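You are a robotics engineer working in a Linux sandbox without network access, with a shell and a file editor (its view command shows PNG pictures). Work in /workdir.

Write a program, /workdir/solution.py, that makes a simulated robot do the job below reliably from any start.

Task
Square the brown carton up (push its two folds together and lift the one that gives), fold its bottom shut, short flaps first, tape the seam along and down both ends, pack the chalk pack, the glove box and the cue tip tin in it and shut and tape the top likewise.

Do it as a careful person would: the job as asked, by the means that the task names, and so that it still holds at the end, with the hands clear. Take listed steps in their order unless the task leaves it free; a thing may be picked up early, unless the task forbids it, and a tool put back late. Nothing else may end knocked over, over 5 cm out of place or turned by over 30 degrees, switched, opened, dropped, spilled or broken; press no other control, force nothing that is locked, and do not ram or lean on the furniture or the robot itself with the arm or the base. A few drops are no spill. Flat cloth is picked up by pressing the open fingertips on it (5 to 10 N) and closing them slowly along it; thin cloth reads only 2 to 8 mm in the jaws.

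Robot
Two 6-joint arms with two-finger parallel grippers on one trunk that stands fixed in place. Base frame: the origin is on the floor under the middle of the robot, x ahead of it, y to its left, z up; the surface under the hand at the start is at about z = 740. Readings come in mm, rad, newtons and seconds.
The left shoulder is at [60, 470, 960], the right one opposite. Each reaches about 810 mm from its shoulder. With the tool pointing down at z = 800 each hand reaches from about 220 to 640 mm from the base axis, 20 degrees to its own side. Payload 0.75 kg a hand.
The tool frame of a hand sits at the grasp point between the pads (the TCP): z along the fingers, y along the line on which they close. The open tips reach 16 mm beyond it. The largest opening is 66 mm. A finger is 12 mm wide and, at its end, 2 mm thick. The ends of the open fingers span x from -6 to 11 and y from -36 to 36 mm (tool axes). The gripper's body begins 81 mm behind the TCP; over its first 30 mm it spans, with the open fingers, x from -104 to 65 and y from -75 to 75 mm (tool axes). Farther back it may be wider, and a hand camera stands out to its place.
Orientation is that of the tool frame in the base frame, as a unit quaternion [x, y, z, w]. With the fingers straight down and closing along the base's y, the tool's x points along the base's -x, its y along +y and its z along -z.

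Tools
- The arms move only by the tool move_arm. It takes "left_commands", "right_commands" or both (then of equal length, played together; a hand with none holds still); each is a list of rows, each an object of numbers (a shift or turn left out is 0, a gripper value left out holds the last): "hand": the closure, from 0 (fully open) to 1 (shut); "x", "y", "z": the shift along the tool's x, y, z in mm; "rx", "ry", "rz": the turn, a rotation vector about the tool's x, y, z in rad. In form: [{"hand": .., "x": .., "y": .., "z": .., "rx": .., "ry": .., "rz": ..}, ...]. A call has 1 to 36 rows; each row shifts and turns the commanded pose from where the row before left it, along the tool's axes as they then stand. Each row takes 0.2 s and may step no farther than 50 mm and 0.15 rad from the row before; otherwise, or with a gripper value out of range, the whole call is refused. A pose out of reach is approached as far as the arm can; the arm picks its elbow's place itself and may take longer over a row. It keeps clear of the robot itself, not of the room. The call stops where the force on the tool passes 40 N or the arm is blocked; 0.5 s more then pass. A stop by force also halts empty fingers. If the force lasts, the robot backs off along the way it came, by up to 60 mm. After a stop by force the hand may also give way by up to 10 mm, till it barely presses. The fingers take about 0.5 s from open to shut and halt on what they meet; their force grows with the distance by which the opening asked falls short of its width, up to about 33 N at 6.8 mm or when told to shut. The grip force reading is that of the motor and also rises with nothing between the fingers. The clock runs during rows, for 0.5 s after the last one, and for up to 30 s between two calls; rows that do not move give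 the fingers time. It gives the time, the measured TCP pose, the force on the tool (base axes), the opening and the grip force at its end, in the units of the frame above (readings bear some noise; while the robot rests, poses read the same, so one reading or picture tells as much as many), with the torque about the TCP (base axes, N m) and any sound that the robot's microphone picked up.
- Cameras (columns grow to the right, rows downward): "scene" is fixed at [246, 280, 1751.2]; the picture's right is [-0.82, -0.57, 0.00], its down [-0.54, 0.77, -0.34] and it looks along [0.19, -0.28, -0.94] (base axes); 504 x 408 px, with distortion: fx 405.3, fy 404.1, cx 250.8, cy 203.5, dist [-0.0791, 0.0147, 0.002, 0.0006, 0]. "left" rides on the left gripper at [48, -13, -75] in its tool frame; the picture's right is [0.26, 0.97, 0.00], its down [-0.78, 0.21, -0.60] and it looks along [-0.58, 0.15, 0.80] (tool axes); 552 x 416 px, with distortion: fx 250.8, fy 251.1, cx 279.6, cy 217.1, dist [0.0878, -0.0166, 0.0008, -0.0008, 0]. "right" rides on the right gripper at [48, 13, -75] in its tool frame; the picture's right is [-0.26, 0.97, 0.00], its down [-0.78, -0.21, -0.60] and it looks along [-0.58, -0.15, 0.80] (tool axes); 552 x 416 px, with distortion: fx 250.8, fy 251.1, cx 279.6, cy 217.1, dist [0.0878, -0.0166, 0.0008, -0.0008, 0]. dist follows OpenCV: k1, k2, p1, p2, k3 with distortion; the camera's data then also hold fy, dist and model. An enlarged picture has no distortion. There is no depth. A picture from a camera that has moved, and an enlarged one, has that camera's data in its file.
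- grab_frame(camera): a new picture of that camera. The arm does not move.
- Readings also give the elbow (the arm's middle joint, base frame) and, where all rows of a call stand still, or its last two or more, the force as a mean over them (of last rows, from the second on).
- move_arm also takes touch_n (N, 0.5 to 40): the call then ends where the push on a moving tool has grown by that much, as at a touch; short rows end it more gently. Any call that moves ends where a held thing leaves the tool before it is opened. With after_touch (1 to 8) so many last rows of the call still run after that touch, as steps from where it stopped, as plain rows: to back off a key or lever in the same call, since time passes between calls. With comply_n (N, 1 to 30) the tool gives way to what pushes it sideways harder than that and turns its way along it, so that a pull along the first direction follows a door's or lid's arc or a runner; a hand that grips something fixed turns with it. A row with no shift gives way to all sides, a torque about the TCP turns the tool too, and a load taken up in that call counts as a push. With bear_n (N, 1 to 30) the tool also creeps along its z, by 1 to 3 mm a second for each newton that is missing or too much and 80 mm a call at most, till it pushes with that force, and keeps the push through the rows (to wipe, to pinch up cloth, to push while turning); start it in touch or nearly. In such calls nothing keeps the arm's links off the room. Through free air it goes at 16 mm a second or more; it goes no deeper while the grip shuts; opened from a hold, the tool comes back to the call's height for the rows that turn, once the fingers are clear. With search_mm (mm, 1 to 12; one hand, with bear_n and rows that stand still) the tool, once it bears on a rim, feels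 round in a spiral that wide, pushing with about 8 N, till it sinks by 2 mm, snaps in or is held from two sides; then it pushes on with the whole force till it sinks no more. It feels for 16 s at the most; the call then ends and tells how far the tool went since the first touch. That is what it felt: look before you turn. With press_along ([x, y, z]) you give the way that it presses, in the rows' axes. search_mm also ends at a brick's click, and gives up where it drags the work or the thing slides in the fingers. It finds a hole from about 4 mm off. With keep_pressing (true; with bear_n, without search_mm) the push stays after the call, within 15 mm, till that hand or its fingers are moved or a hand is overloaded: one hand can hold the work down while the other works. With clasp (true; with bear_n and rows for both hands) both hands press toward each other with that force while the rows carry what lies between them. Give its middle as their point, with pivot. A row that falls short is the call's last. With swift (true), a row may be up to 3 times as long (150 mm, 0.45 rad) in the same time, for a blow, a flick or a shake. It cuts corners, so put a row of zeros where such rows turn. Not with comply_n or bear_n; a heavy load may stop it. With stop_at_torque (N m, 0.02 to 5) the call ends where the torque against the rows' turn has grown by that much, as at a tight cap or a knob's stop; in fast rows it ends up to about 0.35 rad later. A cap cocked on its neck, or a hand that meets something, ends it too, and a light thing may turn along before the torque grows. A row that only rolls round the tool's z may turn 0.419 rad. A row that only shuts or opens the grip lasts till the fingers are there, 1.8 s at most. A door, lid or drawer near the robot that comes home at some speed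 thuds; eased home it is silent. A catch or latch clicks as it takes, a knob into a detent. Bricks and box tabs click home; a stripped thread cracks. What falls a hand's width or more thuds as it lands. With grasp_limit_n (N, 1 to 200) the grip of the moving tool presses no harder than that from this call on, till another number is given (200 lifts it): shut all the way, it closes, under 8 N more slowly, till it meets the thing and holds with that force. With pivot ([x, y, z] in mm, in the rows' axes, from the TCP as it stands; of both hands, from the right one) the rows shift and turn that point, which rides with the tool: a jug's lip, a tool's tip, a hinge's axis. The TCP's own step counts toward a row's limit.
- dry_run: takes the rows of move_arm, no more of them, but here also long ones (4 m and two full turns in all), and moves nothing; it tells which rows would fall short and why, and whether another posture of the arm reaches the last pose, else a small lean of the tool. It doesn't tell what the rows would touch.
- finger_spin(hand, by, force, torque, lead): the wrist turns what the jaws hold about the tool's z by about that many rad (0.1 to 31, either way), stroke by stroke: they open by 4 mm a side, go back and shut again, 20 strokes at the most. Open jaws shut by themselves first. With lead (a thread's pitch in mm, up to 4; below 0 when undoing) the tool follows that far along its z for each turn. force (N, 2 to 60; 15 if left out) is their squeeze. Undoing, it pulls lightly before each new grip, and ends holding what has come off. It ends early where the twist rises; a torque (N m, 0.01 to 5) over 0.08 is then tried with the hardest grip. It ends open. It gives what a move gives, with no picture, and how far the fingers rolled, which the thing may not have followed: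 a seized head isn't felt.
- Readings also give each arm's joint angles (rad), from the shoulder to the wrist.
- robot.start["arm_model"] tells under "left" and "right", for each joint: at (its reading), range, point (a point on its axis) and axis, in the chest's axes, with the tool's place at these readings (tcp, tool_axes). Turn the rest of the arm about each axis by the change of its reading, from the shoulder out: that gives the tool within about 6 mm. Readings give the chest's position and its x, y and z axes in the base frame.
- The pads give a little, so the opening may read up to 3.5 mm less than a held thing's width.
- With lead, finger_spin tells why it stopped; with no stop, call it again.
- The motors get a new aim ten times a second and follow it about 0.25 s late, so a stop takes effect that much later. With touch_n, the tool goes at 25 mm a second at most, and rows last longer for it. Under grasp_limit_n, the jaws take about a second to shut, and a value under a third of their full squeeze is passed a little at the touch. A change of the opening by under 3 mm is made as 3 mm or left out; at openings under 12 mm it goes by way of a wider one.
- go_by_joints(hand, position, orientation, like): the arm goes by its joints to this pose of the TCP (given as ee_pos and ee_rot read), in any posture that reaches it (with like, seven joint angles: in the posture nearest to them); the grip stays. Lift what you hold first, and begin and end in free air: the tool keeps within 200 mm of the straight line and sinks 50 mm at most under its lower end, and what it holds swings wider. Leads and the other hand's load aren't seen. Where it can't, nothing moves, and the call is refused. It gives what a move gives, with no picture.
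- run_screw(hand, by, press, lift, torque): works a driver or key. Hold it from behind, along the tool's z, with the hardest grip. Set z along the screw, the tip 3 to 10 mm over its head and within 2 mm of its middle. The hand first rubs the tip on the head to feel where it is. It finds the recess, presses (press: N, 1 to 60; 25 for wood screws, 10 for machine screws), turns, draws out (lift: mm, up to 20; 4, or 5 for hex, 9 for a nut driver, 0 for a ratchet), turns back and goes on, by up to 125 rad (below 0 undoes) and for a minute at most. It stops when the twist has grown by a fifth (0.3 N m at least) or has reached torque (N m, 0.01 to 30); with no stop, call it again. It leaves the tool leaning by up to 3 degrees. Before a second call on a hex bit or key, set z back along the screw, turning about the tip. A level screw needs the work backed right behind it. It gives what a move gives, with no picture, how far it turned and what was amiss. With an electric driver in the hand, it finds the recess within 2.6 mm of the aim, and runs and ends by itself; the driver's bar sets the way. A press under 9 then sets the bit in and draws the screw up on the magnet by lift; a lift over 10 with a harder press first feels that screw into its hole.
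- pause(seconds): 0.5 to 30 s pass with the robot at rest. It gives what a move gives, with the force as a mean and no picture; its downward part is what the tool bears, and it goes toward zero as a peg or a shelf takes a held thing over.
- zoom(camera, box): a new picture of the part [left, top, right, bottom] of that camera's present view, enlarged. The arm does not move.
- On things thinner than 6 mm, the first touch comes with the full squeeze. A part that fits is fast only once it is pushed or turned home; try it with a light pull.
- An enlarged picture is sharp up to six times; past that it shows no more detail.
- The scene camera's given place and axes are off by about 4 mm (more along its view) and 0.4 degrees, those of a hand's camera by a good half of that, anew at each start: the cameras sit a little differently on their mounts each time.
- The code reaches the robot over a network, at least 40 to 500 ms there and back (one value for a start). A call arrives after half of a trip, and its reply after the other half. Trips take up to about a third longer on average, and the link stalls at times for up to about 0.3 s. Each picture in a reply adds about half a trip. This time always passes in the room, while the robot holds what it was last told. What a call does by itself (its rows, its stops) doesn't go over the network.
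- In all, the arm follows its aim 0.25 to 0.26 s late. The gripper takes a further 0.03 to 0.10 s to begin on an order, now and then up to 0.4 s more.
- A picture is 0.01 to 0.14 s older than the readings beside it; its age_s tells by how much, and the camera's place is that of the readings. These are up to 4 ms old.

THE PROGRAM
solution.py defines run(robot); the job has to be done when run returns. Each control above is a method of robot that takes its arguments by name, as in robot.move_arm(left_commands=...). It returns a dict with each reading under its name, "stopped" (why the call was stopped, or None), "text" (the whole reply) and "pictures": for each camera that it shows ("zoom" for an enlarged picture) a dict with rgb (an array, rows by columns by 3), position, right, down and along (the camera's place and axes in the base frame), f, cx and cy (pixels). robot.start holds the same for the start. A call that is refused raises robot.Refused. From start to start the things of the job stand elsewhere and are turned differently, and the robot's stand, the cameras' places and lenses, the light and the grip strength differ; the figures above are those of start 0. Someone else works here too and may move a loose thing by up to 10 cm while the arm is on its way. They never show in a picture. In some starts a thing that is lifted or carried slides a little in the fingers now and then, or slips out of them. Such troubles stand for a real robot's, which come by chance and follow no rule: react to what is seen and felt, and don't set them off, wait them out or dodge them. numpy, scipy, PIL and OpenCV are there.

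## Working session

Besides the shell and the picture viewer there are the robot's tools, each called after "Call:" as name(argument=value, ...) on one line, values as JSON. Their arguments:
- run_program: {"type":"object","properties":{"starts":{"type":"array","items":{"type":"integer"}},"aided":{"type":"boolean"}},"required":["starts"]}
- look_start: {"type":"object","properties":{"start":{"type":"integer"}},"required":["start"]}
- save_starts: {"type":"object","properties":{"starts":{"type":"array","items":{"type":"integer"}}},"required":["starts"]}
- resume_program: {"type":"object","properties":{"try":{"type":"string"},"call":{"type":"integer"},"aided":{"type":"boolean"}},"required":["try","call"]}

Start 0 reads:
clock: 0.0
left_ee_pos: [434.0, 254.8, 977.3]
left_ee_rot: [0.001, 1.0, 0.003, -0.009]
left_ft_force: [0.6, 0.0, 0.6]
left_ft_torque: [-0.02, 0.02, 0.0]
left_opening: 66.0
left_grasp_force: 0.0
left_joint angles: [0.522, 0.281, 0.0, 1.473, 0.002, 1.407, 0.518]
left_elbow: [181.7, 400.0, 1232.1]
right_ee_pos: [334.1, -113.4, 1035.9]
right_ee_rot: [-0.002, 1.0, -0.009, -0.007]
right_ft_force: [1.0, -0.3, 0.5]
right_ft_torque: [-0.01, 0.04, 0.04]
right_opening: 66.0
right_grasp_force: 0.1
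right_joint angles: [0.915, 0.333, 0.0, 1.199, 0.0, 1.632, 0.909]
right_elbow: [153.9, -347.1, 1224.1]
chest position: [-0.1, 0.0, 960.0]
chest axes: [[1.0, 0.0004, 0.0], [-0.0004, 1.0, 0.0], [0.0, 0.0, 1.0]]
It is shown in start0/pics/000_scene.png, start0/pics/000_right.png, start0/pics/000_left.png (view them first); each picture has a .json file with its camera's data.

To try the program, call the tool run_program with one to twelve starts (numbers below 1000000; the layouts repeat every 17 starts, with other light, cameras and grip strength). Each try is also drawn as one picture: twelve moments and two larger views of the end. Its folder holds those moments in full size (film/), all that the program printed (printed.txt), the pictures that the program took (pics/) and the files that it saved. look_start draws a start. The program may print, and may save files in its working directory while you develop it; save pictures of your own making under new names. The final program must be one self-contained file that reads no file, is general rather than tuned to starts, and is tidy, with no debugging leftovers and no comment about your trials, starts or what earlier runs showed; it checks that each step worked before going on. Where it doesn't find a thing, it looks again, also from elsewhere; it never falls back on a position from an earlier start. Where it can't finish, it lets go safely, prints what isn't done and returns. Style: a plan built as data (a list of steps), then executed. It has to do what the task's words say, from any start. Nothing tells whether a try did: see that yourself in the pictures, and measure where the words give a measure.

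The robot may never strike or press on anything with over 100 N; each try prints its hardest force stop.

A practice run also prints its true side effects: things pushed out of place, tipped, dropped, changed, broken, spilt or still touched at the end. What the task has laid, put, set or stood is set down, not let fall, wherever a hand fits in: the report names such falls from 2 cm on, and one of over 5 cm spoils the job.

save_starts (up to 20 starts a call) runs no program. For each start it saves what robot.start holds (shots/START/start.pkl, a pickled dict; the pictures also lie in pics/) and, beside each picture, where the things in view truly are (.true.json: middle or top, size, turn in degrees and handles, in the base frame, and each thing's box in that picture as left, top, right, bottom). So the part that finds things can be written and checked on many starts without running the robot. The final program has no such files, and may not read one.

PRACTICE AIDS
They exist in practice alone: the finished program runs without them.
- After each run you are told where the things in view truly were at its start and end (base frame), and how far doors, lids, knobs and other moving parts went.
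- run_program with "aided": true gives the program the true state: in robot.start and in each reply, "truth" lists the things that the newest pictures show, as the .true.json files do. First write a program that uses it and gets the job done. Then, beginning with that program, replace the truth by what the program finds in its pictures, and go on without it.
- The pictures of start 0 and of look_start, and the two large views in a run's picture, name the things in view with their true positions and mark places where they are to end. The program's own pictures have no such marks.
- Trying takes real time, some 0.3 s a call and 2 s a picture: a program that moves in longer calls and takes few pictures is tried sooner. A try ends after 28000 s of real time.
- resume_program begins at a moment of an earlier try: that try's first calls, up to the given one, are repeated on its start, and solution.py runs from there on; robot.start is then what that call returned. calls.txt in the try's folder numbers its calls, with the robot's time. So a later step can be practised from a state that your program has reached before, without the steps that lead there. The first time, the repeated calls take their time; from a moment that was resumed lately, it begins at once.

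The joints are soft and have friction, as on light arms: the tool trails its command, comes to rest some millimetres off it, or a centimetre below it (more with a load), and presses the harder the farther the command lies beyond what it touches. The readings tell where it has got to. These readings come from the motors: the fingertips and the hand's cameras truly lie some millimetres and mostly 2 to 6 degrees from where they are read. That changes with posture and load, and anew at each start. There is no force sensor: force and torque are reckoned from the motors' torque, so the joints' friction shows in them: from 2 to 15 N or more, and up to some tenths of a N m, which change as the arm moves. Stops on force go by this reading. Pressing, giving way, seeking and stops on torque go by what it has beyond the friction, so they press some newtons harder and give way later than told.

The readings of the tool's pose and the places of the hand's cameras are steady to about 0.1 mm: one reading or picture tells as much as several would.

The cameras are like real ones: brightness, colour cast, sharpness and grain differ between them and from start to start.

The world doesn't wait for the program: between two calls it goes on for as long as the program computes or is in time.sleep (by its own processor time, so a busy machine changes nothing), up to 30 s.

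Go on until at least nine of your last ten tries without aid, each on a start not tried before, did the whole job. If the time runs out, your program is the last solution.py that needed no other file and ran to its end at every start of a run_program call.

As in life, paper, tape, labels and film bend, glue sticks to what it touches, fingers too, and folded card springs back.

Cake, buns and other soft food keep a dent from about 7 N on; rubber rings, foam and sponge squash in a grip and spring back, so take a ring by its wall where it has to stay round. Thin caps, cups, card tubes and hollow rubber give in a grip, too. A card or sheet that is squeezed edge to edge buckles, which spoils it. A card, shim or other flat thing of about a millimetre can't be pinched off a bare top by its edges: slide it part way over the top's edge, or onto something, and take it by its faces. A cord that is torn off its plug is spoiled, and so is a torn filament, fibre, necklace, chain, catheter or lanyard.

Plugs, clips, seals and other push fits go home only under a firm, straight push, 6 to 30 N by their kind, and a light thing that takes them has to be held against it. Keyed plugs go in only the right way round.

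```bash
cd /workdir; ls -laR . | head -50; cat start0/pics/*.json; nproc; free -g; python3 -c "import numpy, scipy, cv2, PIL; print(numpy.__version__, scipy.__version__, cv2.__version__, PIL.__version__)"; python3 --version
```

```text
.:
total 16
drwxr-xr-x  4 agent agent 4096 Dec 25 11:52 .
drwxr-xr-x 22 root  root  4096 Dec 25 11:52 ..
drwxr-xr-x  2 agent agent 4096 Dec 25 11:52 pics
drwxr-xr-x  3 agent agent 4096 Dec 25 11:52 start0

./pics:
total 8
drwxr-xr-x 2 agent agent 4096 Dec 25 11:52 .
drwxr-xr-x 4 agent agent 4096 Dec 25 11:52 ..

./start0:
total 12
drwxr-xr-x 3 agent agent 4096 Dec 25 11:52 .
drwxr-xr-x 4 agent agent 4096 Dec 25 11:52 ..
drwxr-xr-x 2 agent agent 4096 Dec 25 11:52 pics

./start0/pics:
total 1008
drwxr-xr-x 2 agent agent   4096 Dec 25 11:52 .
drwxr-xr-x 3 agent agent   4096 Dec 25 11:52 ..
-rw-r--r-- 1 agent agent    275 Jan  1  1970 000_left.json
-rw-r--r-- 1 agent agent 328245 Jan  1  1970 000_left.png
-rw-r--r-- 1 agent agent    277 Jan  1  1970 000_right.json
-rw-r--r-- 1 agent agent 356930 Jan  1  1970 000_right.png
-rw-r--r-- 1 agent agent    273 Jan  1  1970 000_scene.json
-rw-r--r-- 1 agent agent 317509 Jan  1  1970 000_scene.png
{"position": [388.2, 242.9, 1052.9], "right": [-0.2533, 0.9673, 0.0119], "down": [0.7855, 0.1986, 0.5861], "along": [0.5645, 0.1577, -0.8102], "f": 250.8, "cx": 279.6, "cy": 217.1, "fy": 251.1, "dist": [0.0878, -0.0166, 0.0008, -0.0008, 0], "model": "radial", "age_s": 0.037}{"position": [287.1, -99.4, 1111.1], "right": [0.2511, 0.9678, -0.0196], "down": [0.7843, -0.1916, 0.5901], "along": [0.5672, -0.1635, -0.8071], "f": 250.8, "cx": 279.6, "cy": 217.1, "fy": 251.1, "dist": [0.0878, -0.0166, 0.0008, -0.0008, 0], "model": "radial", "age_s": 0.026}{"position": [246.0, 280.0, 1751.2], "right": [-0.8215, -0.5702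, 0.0], "down": [-0.5361, 0.7725, -0.3403], "along": [0.194, -0.2796, -0.9403], "f": 405.3, "cx": 250.8, "cy": 203.5, "fy": 404.1, "dist": [-0.0791, 0.0147, 0.002, 0.0006, 0], "model": "radial", "age_s": 0.044}2
               total        used        free      shared  buff/cache   available
Mem:               3           0           3           0           0           3
Swap:              0           0           0
2.3.5 1.16.1 4.12.0 12.3.0
Python 3.13.15
```

View /workdir/start0/pics/000_scene.png

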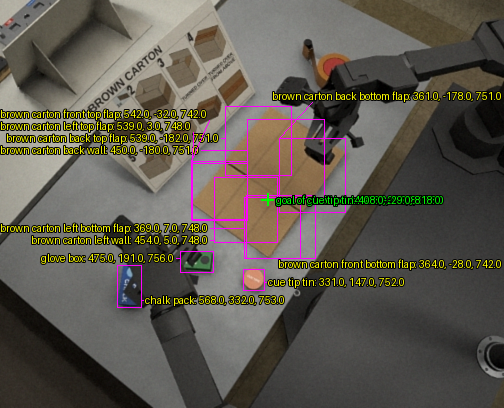

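View /workdir/start0/pics/000_right.png

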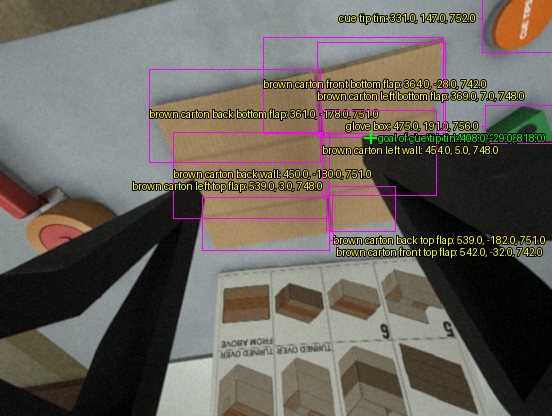

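View /workdir/start0/pics/000_left.png

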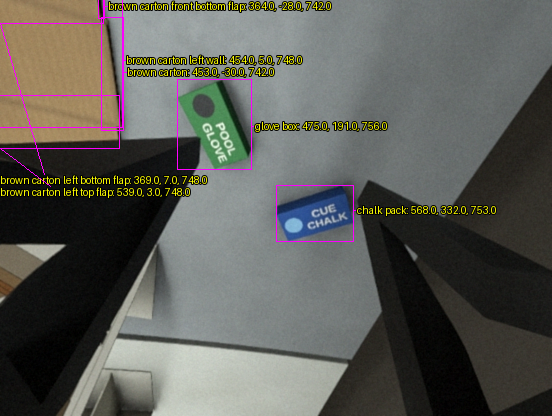

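Call:
save_starts(starts=[0,1,2,3,4,5,6,7,8,9,10,11,12,13,14,15,16])

```text
shots/0: start.pkl, pics/000_scene.true.json, pics/000_right.true.json, pics/000_left.true.json
shots/1: start.pkl, pics/000_scene.true.json, pics/000_right.true.json, pics/000_left.true.json
shots/2: start.pkl, pics/000_scene.true.json, pics/000_right.true.json, pics/000_left.true.json
shots/3: start.pkl, pics/000_scene.true.json, pics/000_right.true.json, pics/000_left.true.json
shots/4: start.pkl, pics/000_scene.true.json, pics/000_right.true.json, pics/000_left.true.json
shots/5: start.pkl, pics/000_scene.true.json, pics/000_right.true.json, pics/000_left.true.json
shots/6: start.pkl, pics/000_scene.true.json, pics/000_right.true.json, pics/000_left.true.json
shots/7: start.pkl, pics/000_scene.true.json, pics/000_right.true.json, pics/000_left.true.json
shots/8: start.pkl, pics/000_scene.true.json, pics/000_right.true.json, pics/000_left.true.json
shots/9: start.pkl, pics/000_scene.true.json, pics/000_right.true.json, pics/000_left.true.json
shots/10: start.pkl, pics/000_scene.true.json, pics/000_right.true.json, pics/000_left.true.json
shots/11: start.pkl, pics/000_scene.true.json, pics/000_right.true.json, pics/000_left.true.json
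shots/12: start.pkl, pics/000_scene.true.json, pics/000_right.true.json, pics/000_left.true.json
shots/13: start.pkl, pics/000_scene.true.json, pics/000_right.true.json, pics/000_left.true.json
shots/14: start.pkl, pics/000_scene.true.json, pics/000_right.true.json, pics/000_left.true.json
shots/15: start.pkl, pics/000_scene.true.json, pics/000_right.true.json, pics/000_left.true.json
shots/16: start.pkl, pics/000_scene.true.json, pics/000_right.true.json, pics/000_left.true.json
```

```bash
cd /workdir; ls shots/0 shots/0/pics; python3 -c "
import pickle,json
s=pickle.load(open('shots/0/start.pkl','rb'))
for k,v in s.items():
    if k=='pictures':
        for c,p in v.items(): print(c,{a:(b if a!='rgb' else b.shape) for a,b in p.items()})
    else: print(k,':',v)
"; python3 -c "
import json
d=json.load(open('shots/0/pics/000_scene.true.json'))
print(type(d))
for t in (d if isinstance(d,list) else d.items()): print(t)
"
```

```text
shots/0:
pics
start.pkl

shots/0/pics:
000_left.json
000_left.png
000_left.true.json
000_right.json
000_right.png
000_right.true.json
000_scene.json
000_scene.png
000_scene.true.json
stopped : None
text : clock: 0.0
left_ee_pos: [434.0, 254.8, 977.3]
left_ee_rot: [0.001, 1.0, 0.003, -0.009]
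left_ft_force: [0.6, 0.0, 0.6]
left_ft_torque: [-0.02, 0.02, 0.0]
left_opening: 66.0
left_grasp_force: 0.0
left_joint angles: [0.522, 0.281, 0.0, 1.473, 0.002, 1.407, 0.518]
left_elbow: [181.7, 400.0, 1232.1]
right_ee_pos: [334.1, -113.4, 1035.9]
right_ee_rot: [-0.002, 1.0, -0.009, -0.007]
right_ft_force: [1.0, -0.3, 0.5]
right_ft_torque: [-0.01, 0.04, 0.04]
right_opening: 66.0
right_grasp_force: 0.1
right_joint angles: [0.915, 0.333, 0.0, 1.199, 0.0, 1.632, 0.909]
right_elbow: [153.9, -347.1, 1224.1]
chest position: [-0.1, 0.0, 960.0]
chest axes: [[1.0, 0.0004, 0.0], [-0.0004, 1.0, 0.0], [0.0, 0.0, 1.0]]
clock : 0.0
left_ee_pos : [434.0, 254.8, 977.3]
left_ee_rot : [0.001, 1.0, 0.003, -0.009]
left_ft_force : [0.6, 0.0, 0.6]
left_ft_torque : [-0.02, 0.02, 0.0]
left_opening : 66.0
left_grasp_force : 0.0
left_joint angles : [0.522, 0.281, 0.0, 1.473, 0.002, 1.407, 0.518]
left_elbow : [181.7, 400.0, 1232.1]
right_ee_pos : [334.1, -113.4, 1035.9]
right_ee_rot : [-0.002, 1.0, -0.009, -0.007]
right_ft_force : [1.0, -0.3, 0.5]
right_ft_torque : [-0.01, 0.04, 0.04]
right_opening : 66.0
right_grasp_force : 0.1
right_joint angles : [0.915, 0.333, 0.0, 1.199, 0.0, 1.632, 0.909]
right_elbow : [153.9, -347.1, 1224.1]
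chest position : [-0.1, 0.0, 960.0]
chest axes : [[1.0, 0.0004, 0.0], [-0.0004, 1.0, 0.0], [0.0, 0.0, 1.0]]
scene {'position': array([ 246. ,  280. , 1751.2]), 'right': array([-0.8215, -0.5702,  0.    ]), 'down': array([-0.5361,  0.7725, -0.3403]), 'along': array([ 0.194 , -0.2796, -0.9403]), 'f': 405.3, 'cx': 250.8, 'cy': 203.5, 'fy': 404.1, 'dist': array([-0.0791,  0.0147,  0.002 ,  0.0006,  0.    ]), 'model': 'radial', 'age_s': 0.044, 'rgb': (408, 504, 3)}
right {'position': array([ 287.1,  -99.4, 1111.1]), 'right': array([ 0.2511,  0.9678, -0.0196]), 'down': array([ 0.7843, -0.1916,  0.5901]), 'along': array([ 0.5672, -0.1635, -0.8071]), 'f': 250.8, 'cx': 279.6, 'cy': 217.1, 'fy': 251.1, 'dist': array([ 0.0878, -0.0166,  0.0008, -0.0008,  0.    ]), 'model': 'radial', 'age_s': 0.026, 'rgb': (416, 552, 3)}
left {'position': array([ 388.2,  242.9, 1052.9]), 'right': array([-0.2533,  0.9673,  0.0119]), 'down': array([0.7855, 0.1986, 0.5861]), 'along': array([ 0.5645,  0.1577, -0.8102]), 'f': 250.8, 'cx': 279.6, 'cy': 217.1, 'fy': 251.1, 'dist': array([ 0.0878, -0.0166,  0.0008, -0.0008,  0.    ]), 'model': 'radial', 'age_s': 0.037, 'rgb': (416, 552, 3)}
arm_model : {'left': {'at': [0.52133, 0.281, 0.0, 1.47288, 0.00192, 1.40674, 0.51819], 'range': [[-3.05433, 3.05433], [-1.81514, 1.22173], [0.0, 0.0], [0.03491, 3.10669], [-3.05433, 3.05433], [-1.8326, 2.19911], [-3.05433, 3.05433]], 'point': [[60.0, 470.0, -48.0], [60.0, 470.0, 0.0], [60.0, 470.0, 0.0], [181.7, 400.1, 271.7], [352.3, 302.1, 235.3], [437.5, 253.1, 217.1], [435.7, 254.0, 112.4]], 'axis': [[0.0, 0.0, -1.0], [0.4981, 0.8671, 0.0], [0.0, 0.0, 0.0], [0.4981, 0.8671, 0.0], [-0.8527, 0.4897, 0.182], [0.4978, 0.8673, -0.0019], [0.0175, -0.0078, 0.9998]], 'slides': [False, False, False, False, False, False, False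], 'tcp': [434.1, 254.7, 17.4], 'tool_axes': [[-0.9999, 0.0021, 0.0167], [0.0022, 1.0, 0.0078], [-0.0167, 0.0078, -0.9998]]}, 'right': {'at': [0.91525, 0.33353, 0.0, 1.19939, 0.00087, 1.63136, 0.90914], 'range': [[-3.05433, 3.05433], [-1.81514, 1.22173], [0.0, 0.0], [0.03491, 3.10669], [-3.05433, 3.05433], [-1.8326, 2.19911], [-3.05433, 3.05433]], 'point': [[60.0, -470.0, -48.0], [60.0, -470.0, 0.0], [60.0, -470.0, 0.0], [154.2, -347.6, 264.0], [276.0, -189.1, 271.6], [336.9, -109.9, 275.4], [335.4, -111.7, 170.7]], 'axis': [[0.0, 0.0, 1.0], [-0.7927, 0.6096, 0.0], [0.0, 0.0, 0.0], [-0.7927, 0.6096, 0.0], [0.6092, 0.7921, 0.0379], [-0.7927, 0.6096, 0.0008], [-0.0144, -0.0174, -0.9997]], 'slides': [False, False, False, False, False, False, False], 'tcp': [334.1, -113.4, 75.7], 'tool_axes': [[-0.9999, -0.0052, 0.0137], [-0.0055, 0.9998, -0.0173], [-0.0136, -0.0174, -0.9998]]}}
<class 'dict'>
('time_s', 0.0)
('things', [{'name': 'brown carton', 'centre': [453.0, -30.0, 742.0], 'size': [220.0, 101.0, 4.0], 'yaw': -91.0, 'tilt': 0, 'foot_top_z': [740.0, 743.0]}, {'name': 'chalk pack', 'centre': [568.0, 332.0, 753.0], 'size': [96.0, 49.0, 26.0], 'yaw': 122.0, 'tilt': 0, 'foot_top_z': [740.0, 766.0], 'box': [117, 265, 141, 307]}, {'name': 'brown carton inside', 'top': [408.0, -29.0, 818.0], 'size': [208.0, 138.0], 'yaw': -91.0}, {'name': 'glove box', 'centre': [475.0, 191.0, 756.0], 'size': [80.0, 44.0, 32.0], 'yaw': 31.0, 'tilt': 0, 'foot_top_z': [740.0, 772.0], 'box': [180, 251, 213, 272]}, {'name': 'cue tip tin', 'centre': [331.0, 147.0, 752.0], 'size': [51.0, 51.0, 24.0], 'yaw': -173.0, 'tilt': 0, 'foot_top_z': [740.0, 764.0], 'box': [243, 269, 264, 290]}, {'name': 'brown carton back bottom flap', 'centre': [361.0, -178.0, 751.0], 'handles': [[330.0, -213.0, 751.0]], 'moves':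 'turns', 'axis': [-0.02, -1.0, 0.0], 'pivot': [399.0, -179.0, 751.0], 'now': 0.0, 'shut_open': [90.0, 0.0], 'box': [279, 138, 345, 212]}, {'name': 'brown carton front bottom flap', 'centre': [364.0, -28.0, 742.0], 'handles': [[335.0, 8.0, 742.0]], 'moves': 'turns', 'axis': [0.02, 1.0, 0.0], 'pivot': [402.0, -29.0, 742.0], 'now': 0.0, 'shut_open': [90.0, 0.0], 'box': [246, 195, 315, 258]}, {'name': 'brown carton left bottom flap', 'centre': [369.0, 7.0, 748.0], 'handles': [[338.0, -16.0, 749.0]], 'moves': 'turns', 'axis': [-0.02, -1.0, 0.03], 'pivot': [407.0, 6.0, 748.0], 'now': 0.0, 'shut_open': [90.0, 0.0], 'box': [244, 197, 300, 258]}, {'name': 'brown carton back wall', 'centre': [450.0, -180.0, 751.0], 'moves': 'turns', 'axis': [-1.0, 0.02, 0.0], 'pivot': [448.0, -290.0, 749.0], 'now': 178.0, 'shut_open': [90.0, 0.0], 'box': [247, 119, 324, 197]}, {'name': 'brown carton left wall', 'centre': [454.0, 5.0, 748.0], 'moves': 'turns', 'axis': [-1.0, 0.02, 0.0], 'pivot': [452.0, -70.0, 749.0], 'now': 2.0, 'shut_open': [90.0, 0.0], 'box': [214, 177, 277, 242]}, {'name': 'brown carton back top flap', 'centre': [539.0, -182.0, 751.0], 'handles': [[568.0, -182.0, 751.0]], 'moves': 'turns', 'axis': [0.02, 1.0, 0.0], 'pivot': [500.0, -181.0, 751.0], 'now': 0.0, 'shut_open': [90.0, 0.0], 'box': [225, 106, 291, 175]}, {'name': 'brown carton left top flap', 'centre': [539.0, 3.0, 748.0], 'handles': [[568.0, 3.0, 748.0]], 'moves': 'turns', 'axis': [0.02, 1.0, -0.03], 'pivot': [500.0, 4.0, 748.0], 'now': 0.0, 'shut_open': [90.0, 0.0], 'box': [192, 163, 247, 220]}, {'name': 'brown carton front top flap', 'centre': [542.0, -32.0, 742.0], 'handles': [[571.0, -32.0, 742.0]], 'moves': 'turns', 'axis': [-0.02, -1.0, 0.0], 'pivot': [504.0, -31.0, 742.0], 'now': 0.0, 'shut_open': [90.0, 0.0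], 'box': [191, 161, 247, 219]}])
```

```bash
cd /workdir; python3 -c "
import json
for s in range(17):
    seen={}
    for c in ['scene','left','right']:
        d=json.load(open(f'shots/{s}/pics/000_{c}.true.json'))
        for t in d['things']: seen.setdefault(t['name'],t)
    print('--',s)
    for n,t in seen.items():
        if 'flap' in n and s>1: continue
        print('  ',{k:v for k,v in t.items() if k not in ('box','moves','shut_open','tilt')})
"
python3 -c "
import pickle,numpy as np,cv2
ims=[]
for s in range(17):
    st=pickle.load(open(f'shots/{s}/start.pkl','rb'))
    im=st['pictures']['scene']['rgb']
    print(s,im.shape,st['pictures']['scene']['position'],st['pictures']['scene']['f'],st['left_ee_pos'],st['right_ee_pos'],st['chest position'], st['arm_model']['left']['point'][1])
    ims.append(cv2.resize(im,(504,408)))
for k in range(2):
    sub=ims[k*9:k*9+9]
    while len(sub)<9: sub.append(np.zeros_like(ims[0]))
    m=np.vstack([np.hstack(sub[i*3:i*3+3]) for i in range(3)])
    cv2.imwrite(f'/tmp/m{k}.png',m[...,::-1])
"
```

```text
-- 0
   {'name': 'brown carton', 'centre': [453.0, -30.0, 742.0], 'size': [220.0, 101.0, 4.0], 'yaw': -91.0, 'foot_top_z': [740.0, 743.0]}
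   {'name': 'chalk pack', 'centre': [568.0, 332.0, 753.0], 'size': [96.0, 49.0, 26.0], 'yaw': 122.0, 'foot_top_z': [740.0, 766.0]}
   {'name': 'brown carton inside', 'top': [408.0, -29.0, 818.0], 'size': [208.0, 138.0], 'yaw': -91.0}
   {'name': 'glove box', 'centre': [475.0, 191.0, 756.0], 'size': [80.0, 44.0, 32.0], 'yaw': 31.0, 'foot_top_z': [740.0, 772.0]}
   {'name': 'cue tip tin', 'centre': [331.0, 147.0, 752.0], 'size': [51.0, 51.0, 24.0], 'yaw': -173.0, 'foot_top_z': [740.0, 764.0]}
   {'name': 'brown carton back bottom flap', 'centre': [361.0, -178.0, 751.0], 'handles': [[330.0, -213.0, 751.0]], 'axis': [-0.02, -1.0, 0.0], 'pivot': [399.0, -179.0, 751.0], 'now': 0.0}
   {'name': 'brown carton front bottom flap', 'centre': [364.0, -28.0, 742.0], 'handles': [[335.0, 8.0, 742.0]], 'axis': [0.02, 1.0, 0.0], 'pivot': [402.0, -29.0, 742.0], 'now': 0.0}
   {'name': 'brown carton left bottom flap', 'centre': [369.0, 7.0, 748.0], 'handles': [[338.0, -16.0, 749.0]], 'axis': [-0.02, -1.0, 0.03], 'pivot': [407.0, 6.0, 748.0], 'now': 0.0}
   {'name': 'brown carton back wall', 'centre': [450.0, -180.0, 751.0], 'axis': [-1.0, 0.02, 0.0], 'pivot': [448.0, -290.0, 749.0], 'now': 178.0}
   {'name': 'brown carton left wall', 'centre': [454.0, 5.0, 748.0], 'axis': [-1.0, 0.02, 0.0], 'pivot': [452.0, -70.0, 749.0], 'now': 2.0}
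   {'name': 'brown carton back top flap', 'centre': [539.0, -182.0, 751.0], 'handles': [[568.0, -182.0, 751.0]], 'axis': [0.02, 1.0, 0.0], 'pivot': [500.0, -181.0, 751.0], 'now': 0.0}
   {'name': 'brown carton left top flap', 'centre': [539.0, 3.0, 748.0], 'handles': [[568.0, 3.0, 748.0]], 'axis': [0.02, 1.0, -0.03], 'pivot': [500.0, 4.0, 748.0], 'now': 0.0}
   {'name': 'brown carton front top flap', 'centre': [542.0, -32.0, 742.0], 'handles': [[571.0, -32.0, 742.0]], 'axis': [-0.02, -1.0, 0.0], 'pivot': [504.0, -31.0, 742.0], 'now': 0.0}
-- 1
   {'name': 'brown carton', 'centre': [384.0, -36.0, 742.0], 'size': [220.0, 101.0, 4.0], 'yaw': -93.0, 'foot_top_z': [740.0, 743.0]}
   {'name': 'chalk pack', 'centre': [556.0, 271.0, 753.0], 'size': [96.0, 49.0, 26.0], 'yaw': -160.0, 'foot_top_z': [740.0, 766.0]}
   {'name': 'brown carton inside', 'top': [340.0, -34.0, 818.0], 'size': [208.0, 138.0], 'yaw': -93.0}
   {'name': 'glove box', 'centre': [427.0, 231.0, 756.0], 'size': [80.0, 44.0, 32.0], 'yaw': -108.0, 'foot_top_z': [740.0, 772.0]}
   {'name': 'cue tip tin', 'centre': [411.0, 334.0, 752.0], 'size': [51.0, 51.0, 24.0], 'yaw': -95.0, 'foot_top_z': [740.0, 764.0]}
   {'name': 'brown carton front bottom flap', 'centre': [296.0, -32.0, 742.0], 'handles': [[268.0, 5.0, 742.0]], 'axis': [0.04, 1.0, 0.0], 'pivot': [334.0, -34.0, 742.0], 'now': 0.0}
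   {'name': 'brown carton left bottom flap', 'centre': [301.0, 3.0, 748.0], 'handles': [[270.0, -20.0, 749.0]], 'axis': [-0.04, -1.0, 0.03], 'pivot': [339.0, 1.0, 748.0], 'now': 0.0}
   {'name': 'brown carton left wall', 'centre': [386.0, -1.0, 748.0], 'axis': [-1.0, 0.04, 0.0], 'pivot': [383.0, -76.0, 749.0], 'now': 2.0}
   {'name': 'brown carton back bottom flap', 'centre': [289.0, -182.0, 751.0], 'handles': [[258.0, -216.0, 751.0]], 'axis': [-0.04, -1.0, 0.0], 'pivot': [327.0, -184.0, 751.0], 'now': 0.0}
   {'name': 'brown carton back wall', 'centre': [378.0, -186.0, 751.0], 'axis': [-1.0, 0.04, 0.0], 'pivot': [373.0, -296.0, 749.0], 'now': 178.0}
   {'name': 'brown carton left top flap', 'centre': [471.0, -5.0, 748.0], 'handles': [[501.0, -6.0, 748.0]], 'axis': [0.04, 1.0, -0.03], 'pivot': [433.0, -3.0, 748.0], 'now': 0.0}
   {'name': 'brown carton front top flap', 'centre': [473.0, -40.0, 742.0], 'handles': [[503.0, -41.0, 742.0]], 'axis': [-0.04, -1.0, 0.0], 'pivot': [435.0, -38.0, 742.0], 'now': 0.0}
   {'name': 'brown carton back top flap', 'centre': [467.0, -190.0, 751.0], 'handles': [[496.0, -191.0, 751.0]], 'axis': [0.04, 1.0, 0.0], 'pivot': [429.0, -188.0, 751.0], 'now': 0.0}
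   {'name': 'red tape gun', 'centre': [423.0, -438.0, 769.0], 'size': [307.0, 125.0, 58.0], 'yaw': -12.0, 'foot_top_z': [740.0, 798.0], 'handles': [[328.0, -435.0, 769.0]]}
-- 2
   {'name': 'brown carton', 'centre': [438.0, -87.0, 742.0], 'size': [220.0, 101.0, 4.0], 'yaw': -85.0, 'foot_top_z': [740.0, 743.0]}
   {'name': 'chalk pack', 'centre': [570.0, 246.0, 753.0], 'size': [96.0, 49.0, 26.0], 'yaw': 94.0, 'foot_top_z': [740.0, 766.0]}
   {'name': 'brown carton inside', 'top': [394.0, -91.0, 818.0], 'size': [208.0, 138.0], 'yaw': -85.0}
   {'name': 'glove box', 'centre': [458.0, 222.0, 756.0], 'size': [80.0, 44.0, 32.0], 'yaw': 12.0, 'foot_top_z': [740.0, 772.0]}
   {'name': 'cue tip tin', 'centre': [424.0, 88.0, 752.0], 'size': [51.0, 51.0, 24.0], 'yaw': 31.0, 'foot_top_z': [740.0, 764.0]}
   {'name': 'brown carton left wall', 'centre': [435.0, -52.0, 748.0], 'axis': [-1.0, -0.09, 0.0], 'pivot': [442.0, -127.0, 749.0], 'now': 2.0}
   {'name': 'brown carton back wall', 'centre': [452.0, -237.0, 751.0], 'axis': [-1.0, -0.09, 0.0], 'pivot': [462.0, -346.0, 749.0], 'now': 178.0}
   {'name': 'brown carton right wall', 'centre': [455.0, -272.0, 744.0], 'axis': [-1.0, -0.09, 0.0], 'pivot': [448.0, -197.0, 743.0], 'now': 2.0}
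   {'name': 'leaflet', 'centre': [772.0, -27.0, 873.0], 'size': [420.0, 193.0, 265.0], 'yaw': -94.0, 'foot_top_z': [740.0, 1005.0]}
-- 3
   {'name': 'brown carton', 'centre': [405.0, -55.0, 742.0], 'size': [220.0, 101.0, 4.0], 'yaw': -90.0, 'foot_top_z': [740.0, 743.0]}
   {'name': 'chalk pack', 'centre': [589.0, 180.0, 753.0], 'size': [96.0, 49.0, 26.0], 'yaw': 60.0, 'foot_top_z': [740.0, 766.0]}
   {'name': 'brown carton inside', 'top': [360.0, -55.0, 818.0], 'size': [208.0, 138.0], 'yaw': -90.0}
   {'name': 'glove box', 'centre': [482.0, 286.0, 756.0], 'size': [80.0, 44.0, 32.0], 'yaw': -53.0, 'foot_top_z': [740.0, 772.0]}
   {'name': 'cue tip tin', 'centre': [297.0, 103.0, 752.0], 'size': [51.0, 51.0, 24.0], 'yaw': 47.0, 'foot_top_z': [740.0, 764.0]}
   {'name': 'brown carton back wall', 'centre': [405.0, -205.0, 751.0], 'axis': [-1.0, 0.0, 0.0], 'pivot': [405.0, -315.0, 749.0], 'now': 178.0}
   {'name': 'brown carton left wall', 'centre': [405.0, -20.0, 748.0], 'axis': [-1.0, 0.0, 0.0], 'pivot': [405.0, -95.0, 749.0], 'now': 2.0}
   {'name': 'red tape gun', 'centre': [434.0, -463.0, 769.0], 'size': [307.0, 125.0, 58.0], 'yaw': 5.0, 'foot_top_z': [740.0, 798.0], 'handles': [[342.0, -488.0, 769.0]]}
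-- 4
   {'name': 'brown carton', 'centre': [424.0, -56.0, 742.0], 'size': [220.0, 101.0, 4.0], 'yaw': -114.0, 'foot_top_z': [740.0, 743.0]}
   {'name': 'chalk pack', 'centre': [512.0, 155.0, 753.0], 'size': [96.0, 49.0, 26.0], 'yaw': -159.0, 'foot_top_z': [740.0, 766.0]}
   {'name': 'brown carton inside', 'top': [383.0, -38.0, 818.0], 'size': [208.0, 138.0], 'yaw': -114.0}
   {'name': 'glove box', 'centre': [352.0, 291.0, 756.0], 'size': [80.0, 44.0, 32.0], 'yaw': -149.0, 'foot_top_z': [740.0, 772.0]}
   {'name': 'cue tip tin', 'centre': [283.0, 110.0, 752.0], 'size': [51.0, 51.0, 24.0], 'yaw': -2.0, 'foot_top_z': [740.0, 764.0]}
   {'name': 'brown carton back wall', 'centre': [365.0, -193.0, 751.0], 'axis': [-0.92, 0.4, 0.0], 'pivot': [321.0, -294.0, 749.0], 'now': 178.0}
   {'name': 'brown carton left wall', 'centre': [438.0, -24.0, 748.0], 'axis': [-0.92, 0.4, 0.0], 'pivot': [408.0, -92.0, 749.0], 'now': 2.0}
   {'name': 'leaflet', 'centre': [731.0, -142.0, 873.0], 'size': [420.0, 193.0, 265.0], 'yaw': -88.0, 'foot_top_z': [740.0, 1005.0]}
   {'name': 'red tape gun', 'centre': [483.0, -450.0, 769.0], 'size': [307.0, 125.0, 58.0], 'yaw': 1.0, 'foot_top_z': [740.0, 798.0], 'handles': [[390.0, -469.0, 769.0]]}
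-- 5
   {'name': 'brown carton', 'centre': [424.0, -86.0, 742.0], 'size': [220.0, 101.0, 4.0], 'yaw': -88.0, 'foot_top_z': [740.0, 743.0]}
   {'name': 'chalk pack', 'centre': [672.0, 221.0, 753.0], 'size': [96.0, 49.0, 26.0], 'yaw': -28.0, 'foot_top_z': [740.0, 766.0]}
   {'name': 'brown carton inside', 'top': [380.0, -88.0, 818.0], 'size': [208.0, 138.0], 'yaw': -88.0}
   {'name': 'glove box', 'centre': [469.0, 90.0, 756.0], 'size': [80.0, 44.0, 32.0], 'yaw': 34.0, 'foot_top_z': [740.0, 772.0]}
   {'name': 'cue tip tin', 'centre': [347.0, 236.0, 752.0], 'size': [51.0, 51.0, 24.0], 'yaw': -24.0, 'foot_top_z': [740.0, 764.0]}
   {'name': 'brown carton back wall', 'centre': [431.0, -236.0, 751.0], 'axis': [-1.0, -0.04, 0.0], 'pivot': [435.0, -346.0, 749.0], 'now': 178.0}
   {'name': 'brown carton right wall', 'centre': [432.0, -271.0, 744.0], 'axis': [-1.0, -0.04, 0.0], 'pivot': [429.0, -196.0, 743.0], 'now': 2.0}
   {'name': 'brown carton left wall', 'centre': [423.0, -51.0, 748.0], 'axis': [-1.0, -0.04, 0.0], 'pivot': [426.0, -126.0, 749.0], 'now': 2.0}
-- 6
   {'name': 'brown carton', 'centre': [455.0, -55.0, 742.0], 'size': [220.0, 101.0, 4.0], 'yaw': -90.0, 'foot_top_z': [740.0, 743.0]}
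   {'name': 'chalk pack', 'centre': [668.0, 146.0, 753.0], 'size': [96.0, 49.0, 26.0], 'yaw': 9.0, 'foot_top_z': [740.0, 766.0]}
   {'name': 'brown carton inside', 'top': [410.0, -55.0, 818.0], 'size': [208.0, 138.0], 'yaw': -90.0}
   {'name': 'glove box', 'centre': [440.0, 253.0, 756.0], 'size': [80.0, 44.0, 32.0], 'yaw': 138.0, 'foot_top_z': [740.0, 772.0]}
   {'name': 'cue tip tin', 'centre': [547.0, 111.0, 752.0], 'size': [51.0, 51.0, 24.0], 'yaw': -84.0, 'foot_top_z': [740.0, 764.0]}
   {'name': 'brown carton left wall', 'centre': [455.0, -20.0, 748.0], 'axis': [-1.0, 0.0, 0.0], 'pivot': [455.0, -95.0, 749.0], 'now': 2.0}
   {'name': 'brown carton back wall', 'centre': [455.0, -205.0, 751.0], 'axis': [-1.0, 0.0, 0.0], 'pivot': [455.0, -315.0, 749.0], 'now': 178.0}
-- 7
   {'name': 'brown carton', 'centre': [344.0, -6.0, 742.0], 'size': [220.0, 101.0, 4.0], 'yaw': -88.0, 'foot_top_z': [740.0, 743.0]}
   {'name': 'chalk pack', 'centre': [431.0, 296.0, 753.0], 'size': [96.0, 49.0, 26.0], 'yaw': -161.0, 'foot_top_z': [740.0, 766.0]}
   {'name': 'brown carton inside', 'top': [300.0, -8.0, 818.0], 'size': [208.0, 138.0], 'yaw': -88.0}
   {'name': 'glove box', 'centre': [658.0, 181.0, 756.0], 'size': [80.0, 44.0, 32.0], 'yaw': 106.0, 'foot_top_z': [740.0, 772.0]}
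   {'name': 'cue tip tin', 'centre': [549.0, -10.0, 752.0], 'size': [51.0, 51.0, 24.0], 'yaw': -177.0, 'foot_top_z': [740.0, 764.0]}
   {'name': 'brown carton left wall', 'centre': [343.0, 29.0, 748.0], 'axis': [-1.0, -0.04, 0.0], 'pivot': [346.0, -46.0, 749.0], 'now': 2.0}
   {'name': 'brown carton back wall', 'centre': [350.0, -156.0, 751.0], 'axis': [-1.0, -0.04, 0.0], 'pivot': [354.0, -266.0, 749.0], 'now': 178.0}
   {'name': 'brown carton right wall', 'centre': [351.0, -191.0, 744.0], 'axis': [-1.0, -0.04, 0.0], 'pivot': [348.0, -116.0, 743.0], 'now': 2.0}
-- 8
   {'name': 'chalk pack', 'centre': [616.0, 193.0, 753.0], 'size': [96.0, 49.0, 26.0], 'yaw': -109.0, 'foot_top_z': [740.0, 766.0]}
   {'name': 'brown carton inside', 'top': [410.0, -55.0, 818.0], 'size': [208.0, 138.0], 'yaw': -90.0}
   {'name': 'glove box', 'centre': [497.0, 154.0, 756.0], 'size': [80.0, 44.0, 32.0], 'yaw': -129.0, 'foot_top_z': [740.0, 772.0]}
   {'name': 'cue tip tin', 'centre': [409.0, 254.0, 752.0], 'size': [51.0, 51.0, 24.0], 'yaw': 49.0, 'foot_top_z': [740.0, 764.0]}
   {'name': 'brown carton back wall', 'centre': [455.0, -205.0, 751.0], 'axis': [-1.0, 0.0, 0.0], 'pivot': [455.0, -315.0, 749.0], 'now': 178.0}
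   {'name': 'brown carton right wall', 'centre': [455.0, -240.0, 744.0], 'axis': [-1.0, 0.0, 0.0], 'pivot': [455.0, -165.0, 743.0], 'now': 2.0}
   {'name': 'brown carton left wall', 'centre': [455.0, -20.0, 748.0], 'axis': [-1.0, 0.0, 0.0], 'pivot': [455.0, -95.0, 749.0], 'now': 2.0}
-- 9
   {'name': 'brown carton', 'centre': [419.0, -29.0, 742.0], 'size': [220.0, 101.0, 4.0], 'yaw': -76.0, 'foot_top_z': [740.0, 743.0]}
   {'name': 'chalk pack', 'centre': [553.0, 288.0, 753.0], 'size': [96.0, 49.0, 26.0], 'yaw': -11.0, 'foot_top_z': [740.0, 766.0]}
   {'name': 'brown carton inside', 'top': [376.0, -40.0, 818.0], 'size': [208.0, 138.0], 'yaw': -76.0}
   {'name': 'glove box', 'centre': [359.0, 341.0, 756.0], 'size': [80.0, 44.0, 32.0], 'yaw': 113.0, 'foot_top_z': [740.0, 772.0]}
   {'name': 'cue tip tin', 'centre': [397.0, 142.0, 752.0], 'size': [51.0, 51.0, 24.0], 'yaw': -5.0, 'foot_top_z': [740.0, 764.0]}
   {'name': 'brown carton left wall', 'centre': [410.0, 5.0, 748.0], 'axis': [-0.97, -0.25, 0.0], 'pivot': [429.0, -68.0, 749.0], 'now': 2.0}
   {'name': 'brown carton back wall', 'centre': [456.0, -174.0, 751.0], 'axis': [-0.97, -0.25, 0.0], 'pivot': [483.0, -281.0, 749.0], 'now': 178.0}
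-- 10
   {'name': 'chalk pack', 'centre': [542.0, 228.0, 753.0], 'size': [96.0, 49.0, 26.0], 'yaw': -133.0, 'foot_top_z': [740.0, 766.0]}
   {'name': 'brown carton inside', 'top': [287.0, -62.0, 818.0], 'size': [208.0, 138.0], 'yaw': -79.0}
   {'name': 'glove box', 'centre': [420.0, 133.0, 756.0], 'size': [80.0, 44.0, 32.0], 'yaw': 118.0, 'foot_top_z': [740.0, 772.0]}
   {'name': 'cue tip tin', 'centre': [294.0, 215.0, 752.0], 'size': [51.0, 51.0, 24.0], 'yaw': -159.0, 'foot_top_z': [740.0, 764.0]}
   {'name': 'brown carton back wall', 'centre': [360.0, -200.0, 751.0], 'axis': [-0.98, -0.2, 0.0], 'pivot': [382.0, -308.0, 749.0], 'now': 178.0}
   {'name': 'brown carton left wall', 'centre': [323.0, -18.0, 748.0], 'axis': [-0.98, -0.2, 0.0], 'pivot': [338.0, -92.0, 749.0], 'now': 2.0}
   {'name': 'red tape gun', 'centre': [450.0, -455.0, 769.0], 'size': [307.0, 125.0, 58.0], 'yaw': 19.0, 'foot_top_z': [740.0, 798.0], 'handles': [[367.0, -502.0, 769.0]]}
-- 11
   {'name': 'brown carton', 'centre': [427.0, -50.0, 742.0], 'size': [220.0, 101.0, 4.0], 'yaw': -80.0, 'foot_top_z': [740.0, 743.0]}
   {'name': 'chalk pack', 'centre': [603.0, 145.0, 753.0], 'size': [96.0, 49.0, 26.0], 'yaw': 176.0, 'foot_top_z': [740.0, 766.0]}
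   {'name': 'brown carton inside', 'top': [383.0, -57.0, 818.0], 'size': [208.0, 138.0], 'yaw': -80.0}
   {'name': 'glove box', 'centre': [424.0, 163.0, 756.0], 'size': [80.0, 44.0, 32.0], 'yaw': -155.0, 'foot_top_z': [740.0, 772.0]}
   {'name': 'cue tip tin', 'centre': [281.0, 214.0, 752.0], 'size': [51.0, 51.0, 24.0], 'yaw': 167.0, 'foot_top_z': [740.0, 764.0]}
   {'name': 'brown carton left wall', 'centre': [421.0, -15.0, 748.0], 'axis': [-0.99, -0.17, 0.0], 'pivot': [434.0, -89.0, 749.0], 'now': 2.0}
   {'name': 'brown carton back wall', 'centre': [452.0, -198.0, 751.0], 'axis': [-0.99, -0.17, 0.0], 'pivot': [470.0, -306.0, 749.0], 'now': 178.0}
   {'name': 'brown carton right wall', 'centre': [458.0, -232.0, 744.0], 'axis': [-0.99, -0.17, 0.0], 'pivot': [445.0, -158.0, 743.0], 'now': 2.0}
   {'name': 'red tape gun', 'centre': [449.0, -411.0, 769.0], 'size': [307.0, 125.0, 58.0], 'yaw': -9.0, 'foot_top_z': [740.0, 798.0], 'handles': [[354.0, -414.0, 769.0]]}
-- 12
   {'name': 'chalk pack', 'centre': [553.0, 269.0, 753.0], 'size': [96.0, 49.0, 26.0], 'yaw': -41.0, 'foot_top_z': [740.0, 766.0]}
   {'name': 'brown carton inside', 'top': [422.0, -120.0, 818.0], 'size': [208.0, 138.0], 'yaw': -101.0}
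   {'name': 'glove box', 'centre': [413.0, 80.0, 756.0], 'size': [80.0, 44.0, 32.0], 'yaw': -8.0, 'foot_top_z': [740.0, 772.0]}
   {'name': 'cue tip tin', 'centre': [390.0, 193.0, 752.0], 'size': [51.0, 51.0, 24.0], 'yaw': -8.0, 'foot_top_z': [740.0, 764.0]}
   {'name': 'brown carton left wall', 'centre': [472.0, -95.0, 748.0], 'axis': [-0.98, 0.2, 0.0], 'pivot': [457.0, -168.0, 749.0], 'now': 2.0}
   {'name': 'brown carton back wall', 'centre': [436.0, -276.0, 751.0], 'axis': [-0.98, 0.2, 0.0], 'pivot': [414.0, -384.0, 749.0], 'now': 178.0}
-- 13
   {'name': 'brown carton', 'centre': [455.0, -55.0, 742.0], 'size': [220.0, 101.0, 4.0], 'yaw': -90.0, 'foot_top_z': [740.0, 743.0]}
   {'name': 'chalk pack', 'centre': [620.0, 269.0, 753.0], 'size': [96.0, 49.0, 26.0], 'yaw': -163.0, 'foot_top_z': [740.0, 766.0]}
   {'name': 'brown carton inside', 'top': [410.0, -55.0, 818.0], 'size': [208.0, 138.0], 'yaw': -90.0}
   {'name': 'glove box', 'centre': [552.0, 107.0, 756.0], 'size': [80.0, 44.0, 32.0], 'yaw': 0.0, 'foot_top_z': [740.0, 772.0]}
   {'name': 'cue tip tin', 'centre': [470.0, 214.0, 752.0], 'size': [51.0, 51.0, 24.0], 'yaw': 68.0, 'foot_top_z': [740.0, 764.0]}
   {'name': 'brown carton left wall', 'centre': [455.0, -20.0, 748.0], 'axis': [-1.0, 0.0, 0.0], 'pivot': [455.0, -95.0, 749.0], 'now': 2.0}
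   {'name': 'brown carton back wall', 'centre': [455.0, -205.0, 751.0], 'axis': [-1.0, 0.0, 0.0], 'pivot': [455.0, -315.0, 749.0], 'now': 178.0}
-- 14
   {'name': 'brown carton', 'centre': [351.0, -79.0, 742.0], 'size': [220.0, 101.0, 4.0], 'yaw': -67.0, 'foot_top_z': [740.0, 743.0]}
   {'name': 'chalk pack', 'centre': [354.0, 232.0, 753.0], 'size': [96.0, 49.0, 26.0], 'yaw': -168.0, 'foot_top_z': [740.0, 766.0]}
   {'name': 'brown carton inside', 'top': [310.0, -96.0, 818.0], 'size': [208.0, 138.0], 'yaw': -67.0}
   {'name': 'glove box', 'centre': [481.0, 130.0, 756.0], 'size': [80.0, 44.0, 32.0], 'yaw': 114.0, 'foot_top_z': [740.0, 772.0]}
   {'name': 'cue tip tin', 'centre': [527.0, -5.0, 752.0], 'size': [51.0, 51.0, 24.0], 'yaw': 6.0, 'foot_top_z': [740.0, 764.0]}
   {'name': 'brown carton left wall', 'centre': [338.0, -47.0, 748.0], 'axis': [-0.92, -0.38, 0.0], 'pivot': [367.0, -116.0, 749.0], 'now': 2.0}
   {'name': 'brown carton back wall', 'centre': [409.0, -218.0, 751.0], 'axis': [-0.92, -0.38, 0.0], 'pivot': [451.0, -319.0, 749.0], 'now': 178.0}
   {'name': 'brown carton right wall', 'centre': [423.0, -250.0, 744.0], 'axis': [-0.92, -0.38, 0.0], 'pivot': [394.0, -181.0, 743.0], 'now': 2.0}
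-- 15
   {'name': 'brown carton', 'centre': [455.0, -55.0, 742.0], 'size': [220.0, 101.0, 4.0], 'yaw': -90.0, 'foot_top_z': [740.0, 743.0]}
   {'name': 'chalk pack', 'centre': [643.0, 159.0, 753.0], 'size': [96.0, 49.0, 26.0], 'yaw': -134.0, 'foot_top_z': [740.0, 766.0]}
   {'name': 'brown carton inside', 'top': [410.0, -55.0, 818.0], 'size': [208.0, 138.0], 'yaw': -90.0}
   {'name': 'glove box', 'centre': [472.0, 116.0, 756.0], 'size': [80.0, 44.0, 32.0], 'yaw': -47.0, 'foot_top_z': [740.0, 772.0]}
   {'name': 'cue tip tin', 'centre': [387.0, 232.0, 752.0], 'size': [51.0, 51.0, 24.0], 'yaw': -81.0, 'foot_top_z': [740.0, 764.0]}
   {'name': 'brown carton back wall', 'centre': [455.0, -205.0, 751.0], 'axis': [-1.0, 0.0, 0.0], 'pivot': [455.0, -315.0, 749.0], 'now': 178.0}
   {'name': 'brown carton left wall', 'centre': [455.0, -20.0, 748.0], 'axis': [-1.0, 0.0, 0.0], 'pivot': [455.0, -95.0, 749.0], 'now': 2.0}
   {'name': 'red tape gun', 'centre': [484.0, -463.0, 769.0], 'size': [307.0, 125.0, 58.0], 'yaw': 5.0, 'foot_top_z': [740.0, 798.0], 'handles': [[392.0, -488.0, 769.0]]}
   {'name': 'leaflet', 'centre': [829.0, -130.0, 873.0], 'size': [420.0, 193.0, 265.0], 'yaw': -90.0, 'foot_top_z': [740.0, 1005.0]}
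-- 16
   {'name': 'brown carton', 'centre': [413.0, -84.0, 742.0], 'size': [220.0, 101.0, 4.0], 'yaw': -66.0, 'foot_top_z': [740.0, 743.0]}
   {'name': 'chalk pack', 'centre': [685.0, 148.0, 753.0], 'size': [96.0, 49.0, 26.0], 'yaw': 124.0, 'foot_top_z': [740.0, 766.0]}
   {'name': 'brown carton inside', 'top': [372.0, -102.0, 818.0], 'size': [208.0, 138.0], 'yaw': -66.0}
   {'name': 'glove box', 'centre': [522.0, 268.0, 756.0], 'size': [80.0, 44.0, 32.0], 'yaw': -144.0, 'foot_top_z': [740.0, 772.0]}
   {'name': 'cue tip tin', 'centre': [439.0, 147.0, 752.0], 'size': [51.0, 51.0, 24.0], 'yaw': 125.0, 'foot_top_z': [740.0, 764.0]}
   {'name': 'brown carton left wall', 'centre': [399.0, -52.0, 748.0], 'axis': [-0.92, -0.4, 0.0], 'pivot': [429.0, -121.0, 749.0], 'now': 2.0}
   {'name': 'brown carton back wall', 'centre': [473.0, -221.0, 751.0], 'axis': [-0.92, -0.4, 0.0], 'pivot': [517.0, -322.0, 749.0], 'now': 178.0}
   {'name': 'brown carton right wall', 'centre': [487.0, -254.0, 744.0], 'axis': [-0.92, -0.4, 0.0], 'pivot': [457.0, -185.0, 743.0], 'now': 2.0}
0 (408, 504, 3) [ 246.   280.  1751.2] 405.3 [434.0, 254.8, 977.3] [334.1, -113.4, 1035.9] [-0.1, 0.0, 960.0] [60.0, 470.0, 0.0]
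1 (408, 504, 3) [ 136.7   21.4 1803.6] 437.5 [355.9, 219.2, 1062.7] [281.9, -56.8, 944.7] [0.0, -0.0, 959.9] [60.0, 470.0, 0.0]
2 (408, 504, 3) [  -9.  -677.3 1243.6] 490.5 [418.9, 207.4, 968.1] [265.7, -114.7, 1069.4] [0.1, -0.0, 960.0] [60.0, 470.0, 0.0]
3 (408, 504, 3) [  87.7  314.3 2061.4] 499.7 [370.0, 193.6, 1011.3] [323.1, -142.0, 998.5] [-0.0, 0.1, 960.2] [60.0, 470.0, 0.0]
4 (408, 504, 3) [ 187.4  130.1 1736.8] 415.1 [375.0, 183.5, 999.4] [335.7, -105.9, 997.4] [-0.1, -0.2, 960.0] [60.0, 470.0, 0.0]
5 (408, 504, 3) [  83.7 -803.3 1037.8] 499.7 [333.9, 117.8, 1046.0] [374.2, -184.9, 1018.2] [-0.1, -0.0, 960.1] [60.0, 470.0, 0.0]
6 (408, 504, 3) [ 255.8   92.1 1752.1] 433.8 [365.9, 201.0, 1024.7] [339.7, -92.3, 991.9] [-0.0, 0.1, 960.0] [60.0, 470.0, 0.0]
7 (408, 504, 3) [ 400.3 -675.4 1518.4] 437.5 [375.3, 183.7, 972.5] [330.9, -123.0, 1048.9] [-0.0, 0.1, 960.0] [60.0, 470.0, 0.0]
8 (408, 504, 3) [  72.8 -770.3 1083.5] 429.0 [304.3, 181.2, 1071.3] [322.9, -142.8, 1053.0] [-0.1, -0.0, 959.9] [60.0, 470.0, 0.0]
9 (408, 504, 3) [ 250.1  160.8 1728.3] 399.1 [362.8, 285.1, 983.1] [279.9, -71.0, 1035.8] [0.0, 0.1, 960.0] [60.0, 470.0, 0.0]
10 (408, 504, 3) [  89.8 -186.8 1790. ] 431.5 [422.9, 222.7, 979.8] [329.5, -126.8, 1039.5] [-0.1, -0.1, 960.0] [60.0, 470.0, 0.0]
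11 (408, 504, 3) [ 108.5 -783.6 1077.3] 453.4 [327.1, 134.6, 1004.7] [324.1, -139.6, 1034.4] [0.1, -0.2, 960.0] [60.0, 470.0, 0.0]
12 (408, 504, 3) [  17.2  235.1 2048.2] 499.7 [270.6, 103.3, 1069.0] [328.5, -129.3, 1053.9] [0.2, 0.1, 959.9] [60.0, 470.0, 0.0]
13 (408, 504, 3) [ 286.5 -275.7 1723.5] 492.4 [359.7, 211.9, 1043.8] [278.5, -74.4, 943.6] [0.0, -0.1, 960.0] [60.0, 470.0, 0.0]
14 (408, 504, 3) [ 110.7 -803.9 1118.4] 478.1 [320.8, 148.9, 1004.3] [326.4, -132.3, 1005.1] [0.1, -0.0, 960.1] [60.0, 470.0, 0.0]
15 (408, 504, 3) [ 314.9  -49.6 1757.8] 409.9 [320.0, 151.8, 1036.6] [399.6, -115.7, 963.9] [0.1, 0.1, 960.1] [60.0, 470.0, 0.0]
16 (408, 504, 3) [  145.  -1150.1  1387.6] 499.7 [391.1, 207.6, 1000.0] [318.8, -152.4, 1060.4] [-0.0, 0.0, 960.1] [60.0, 470.0, 0.0]
```

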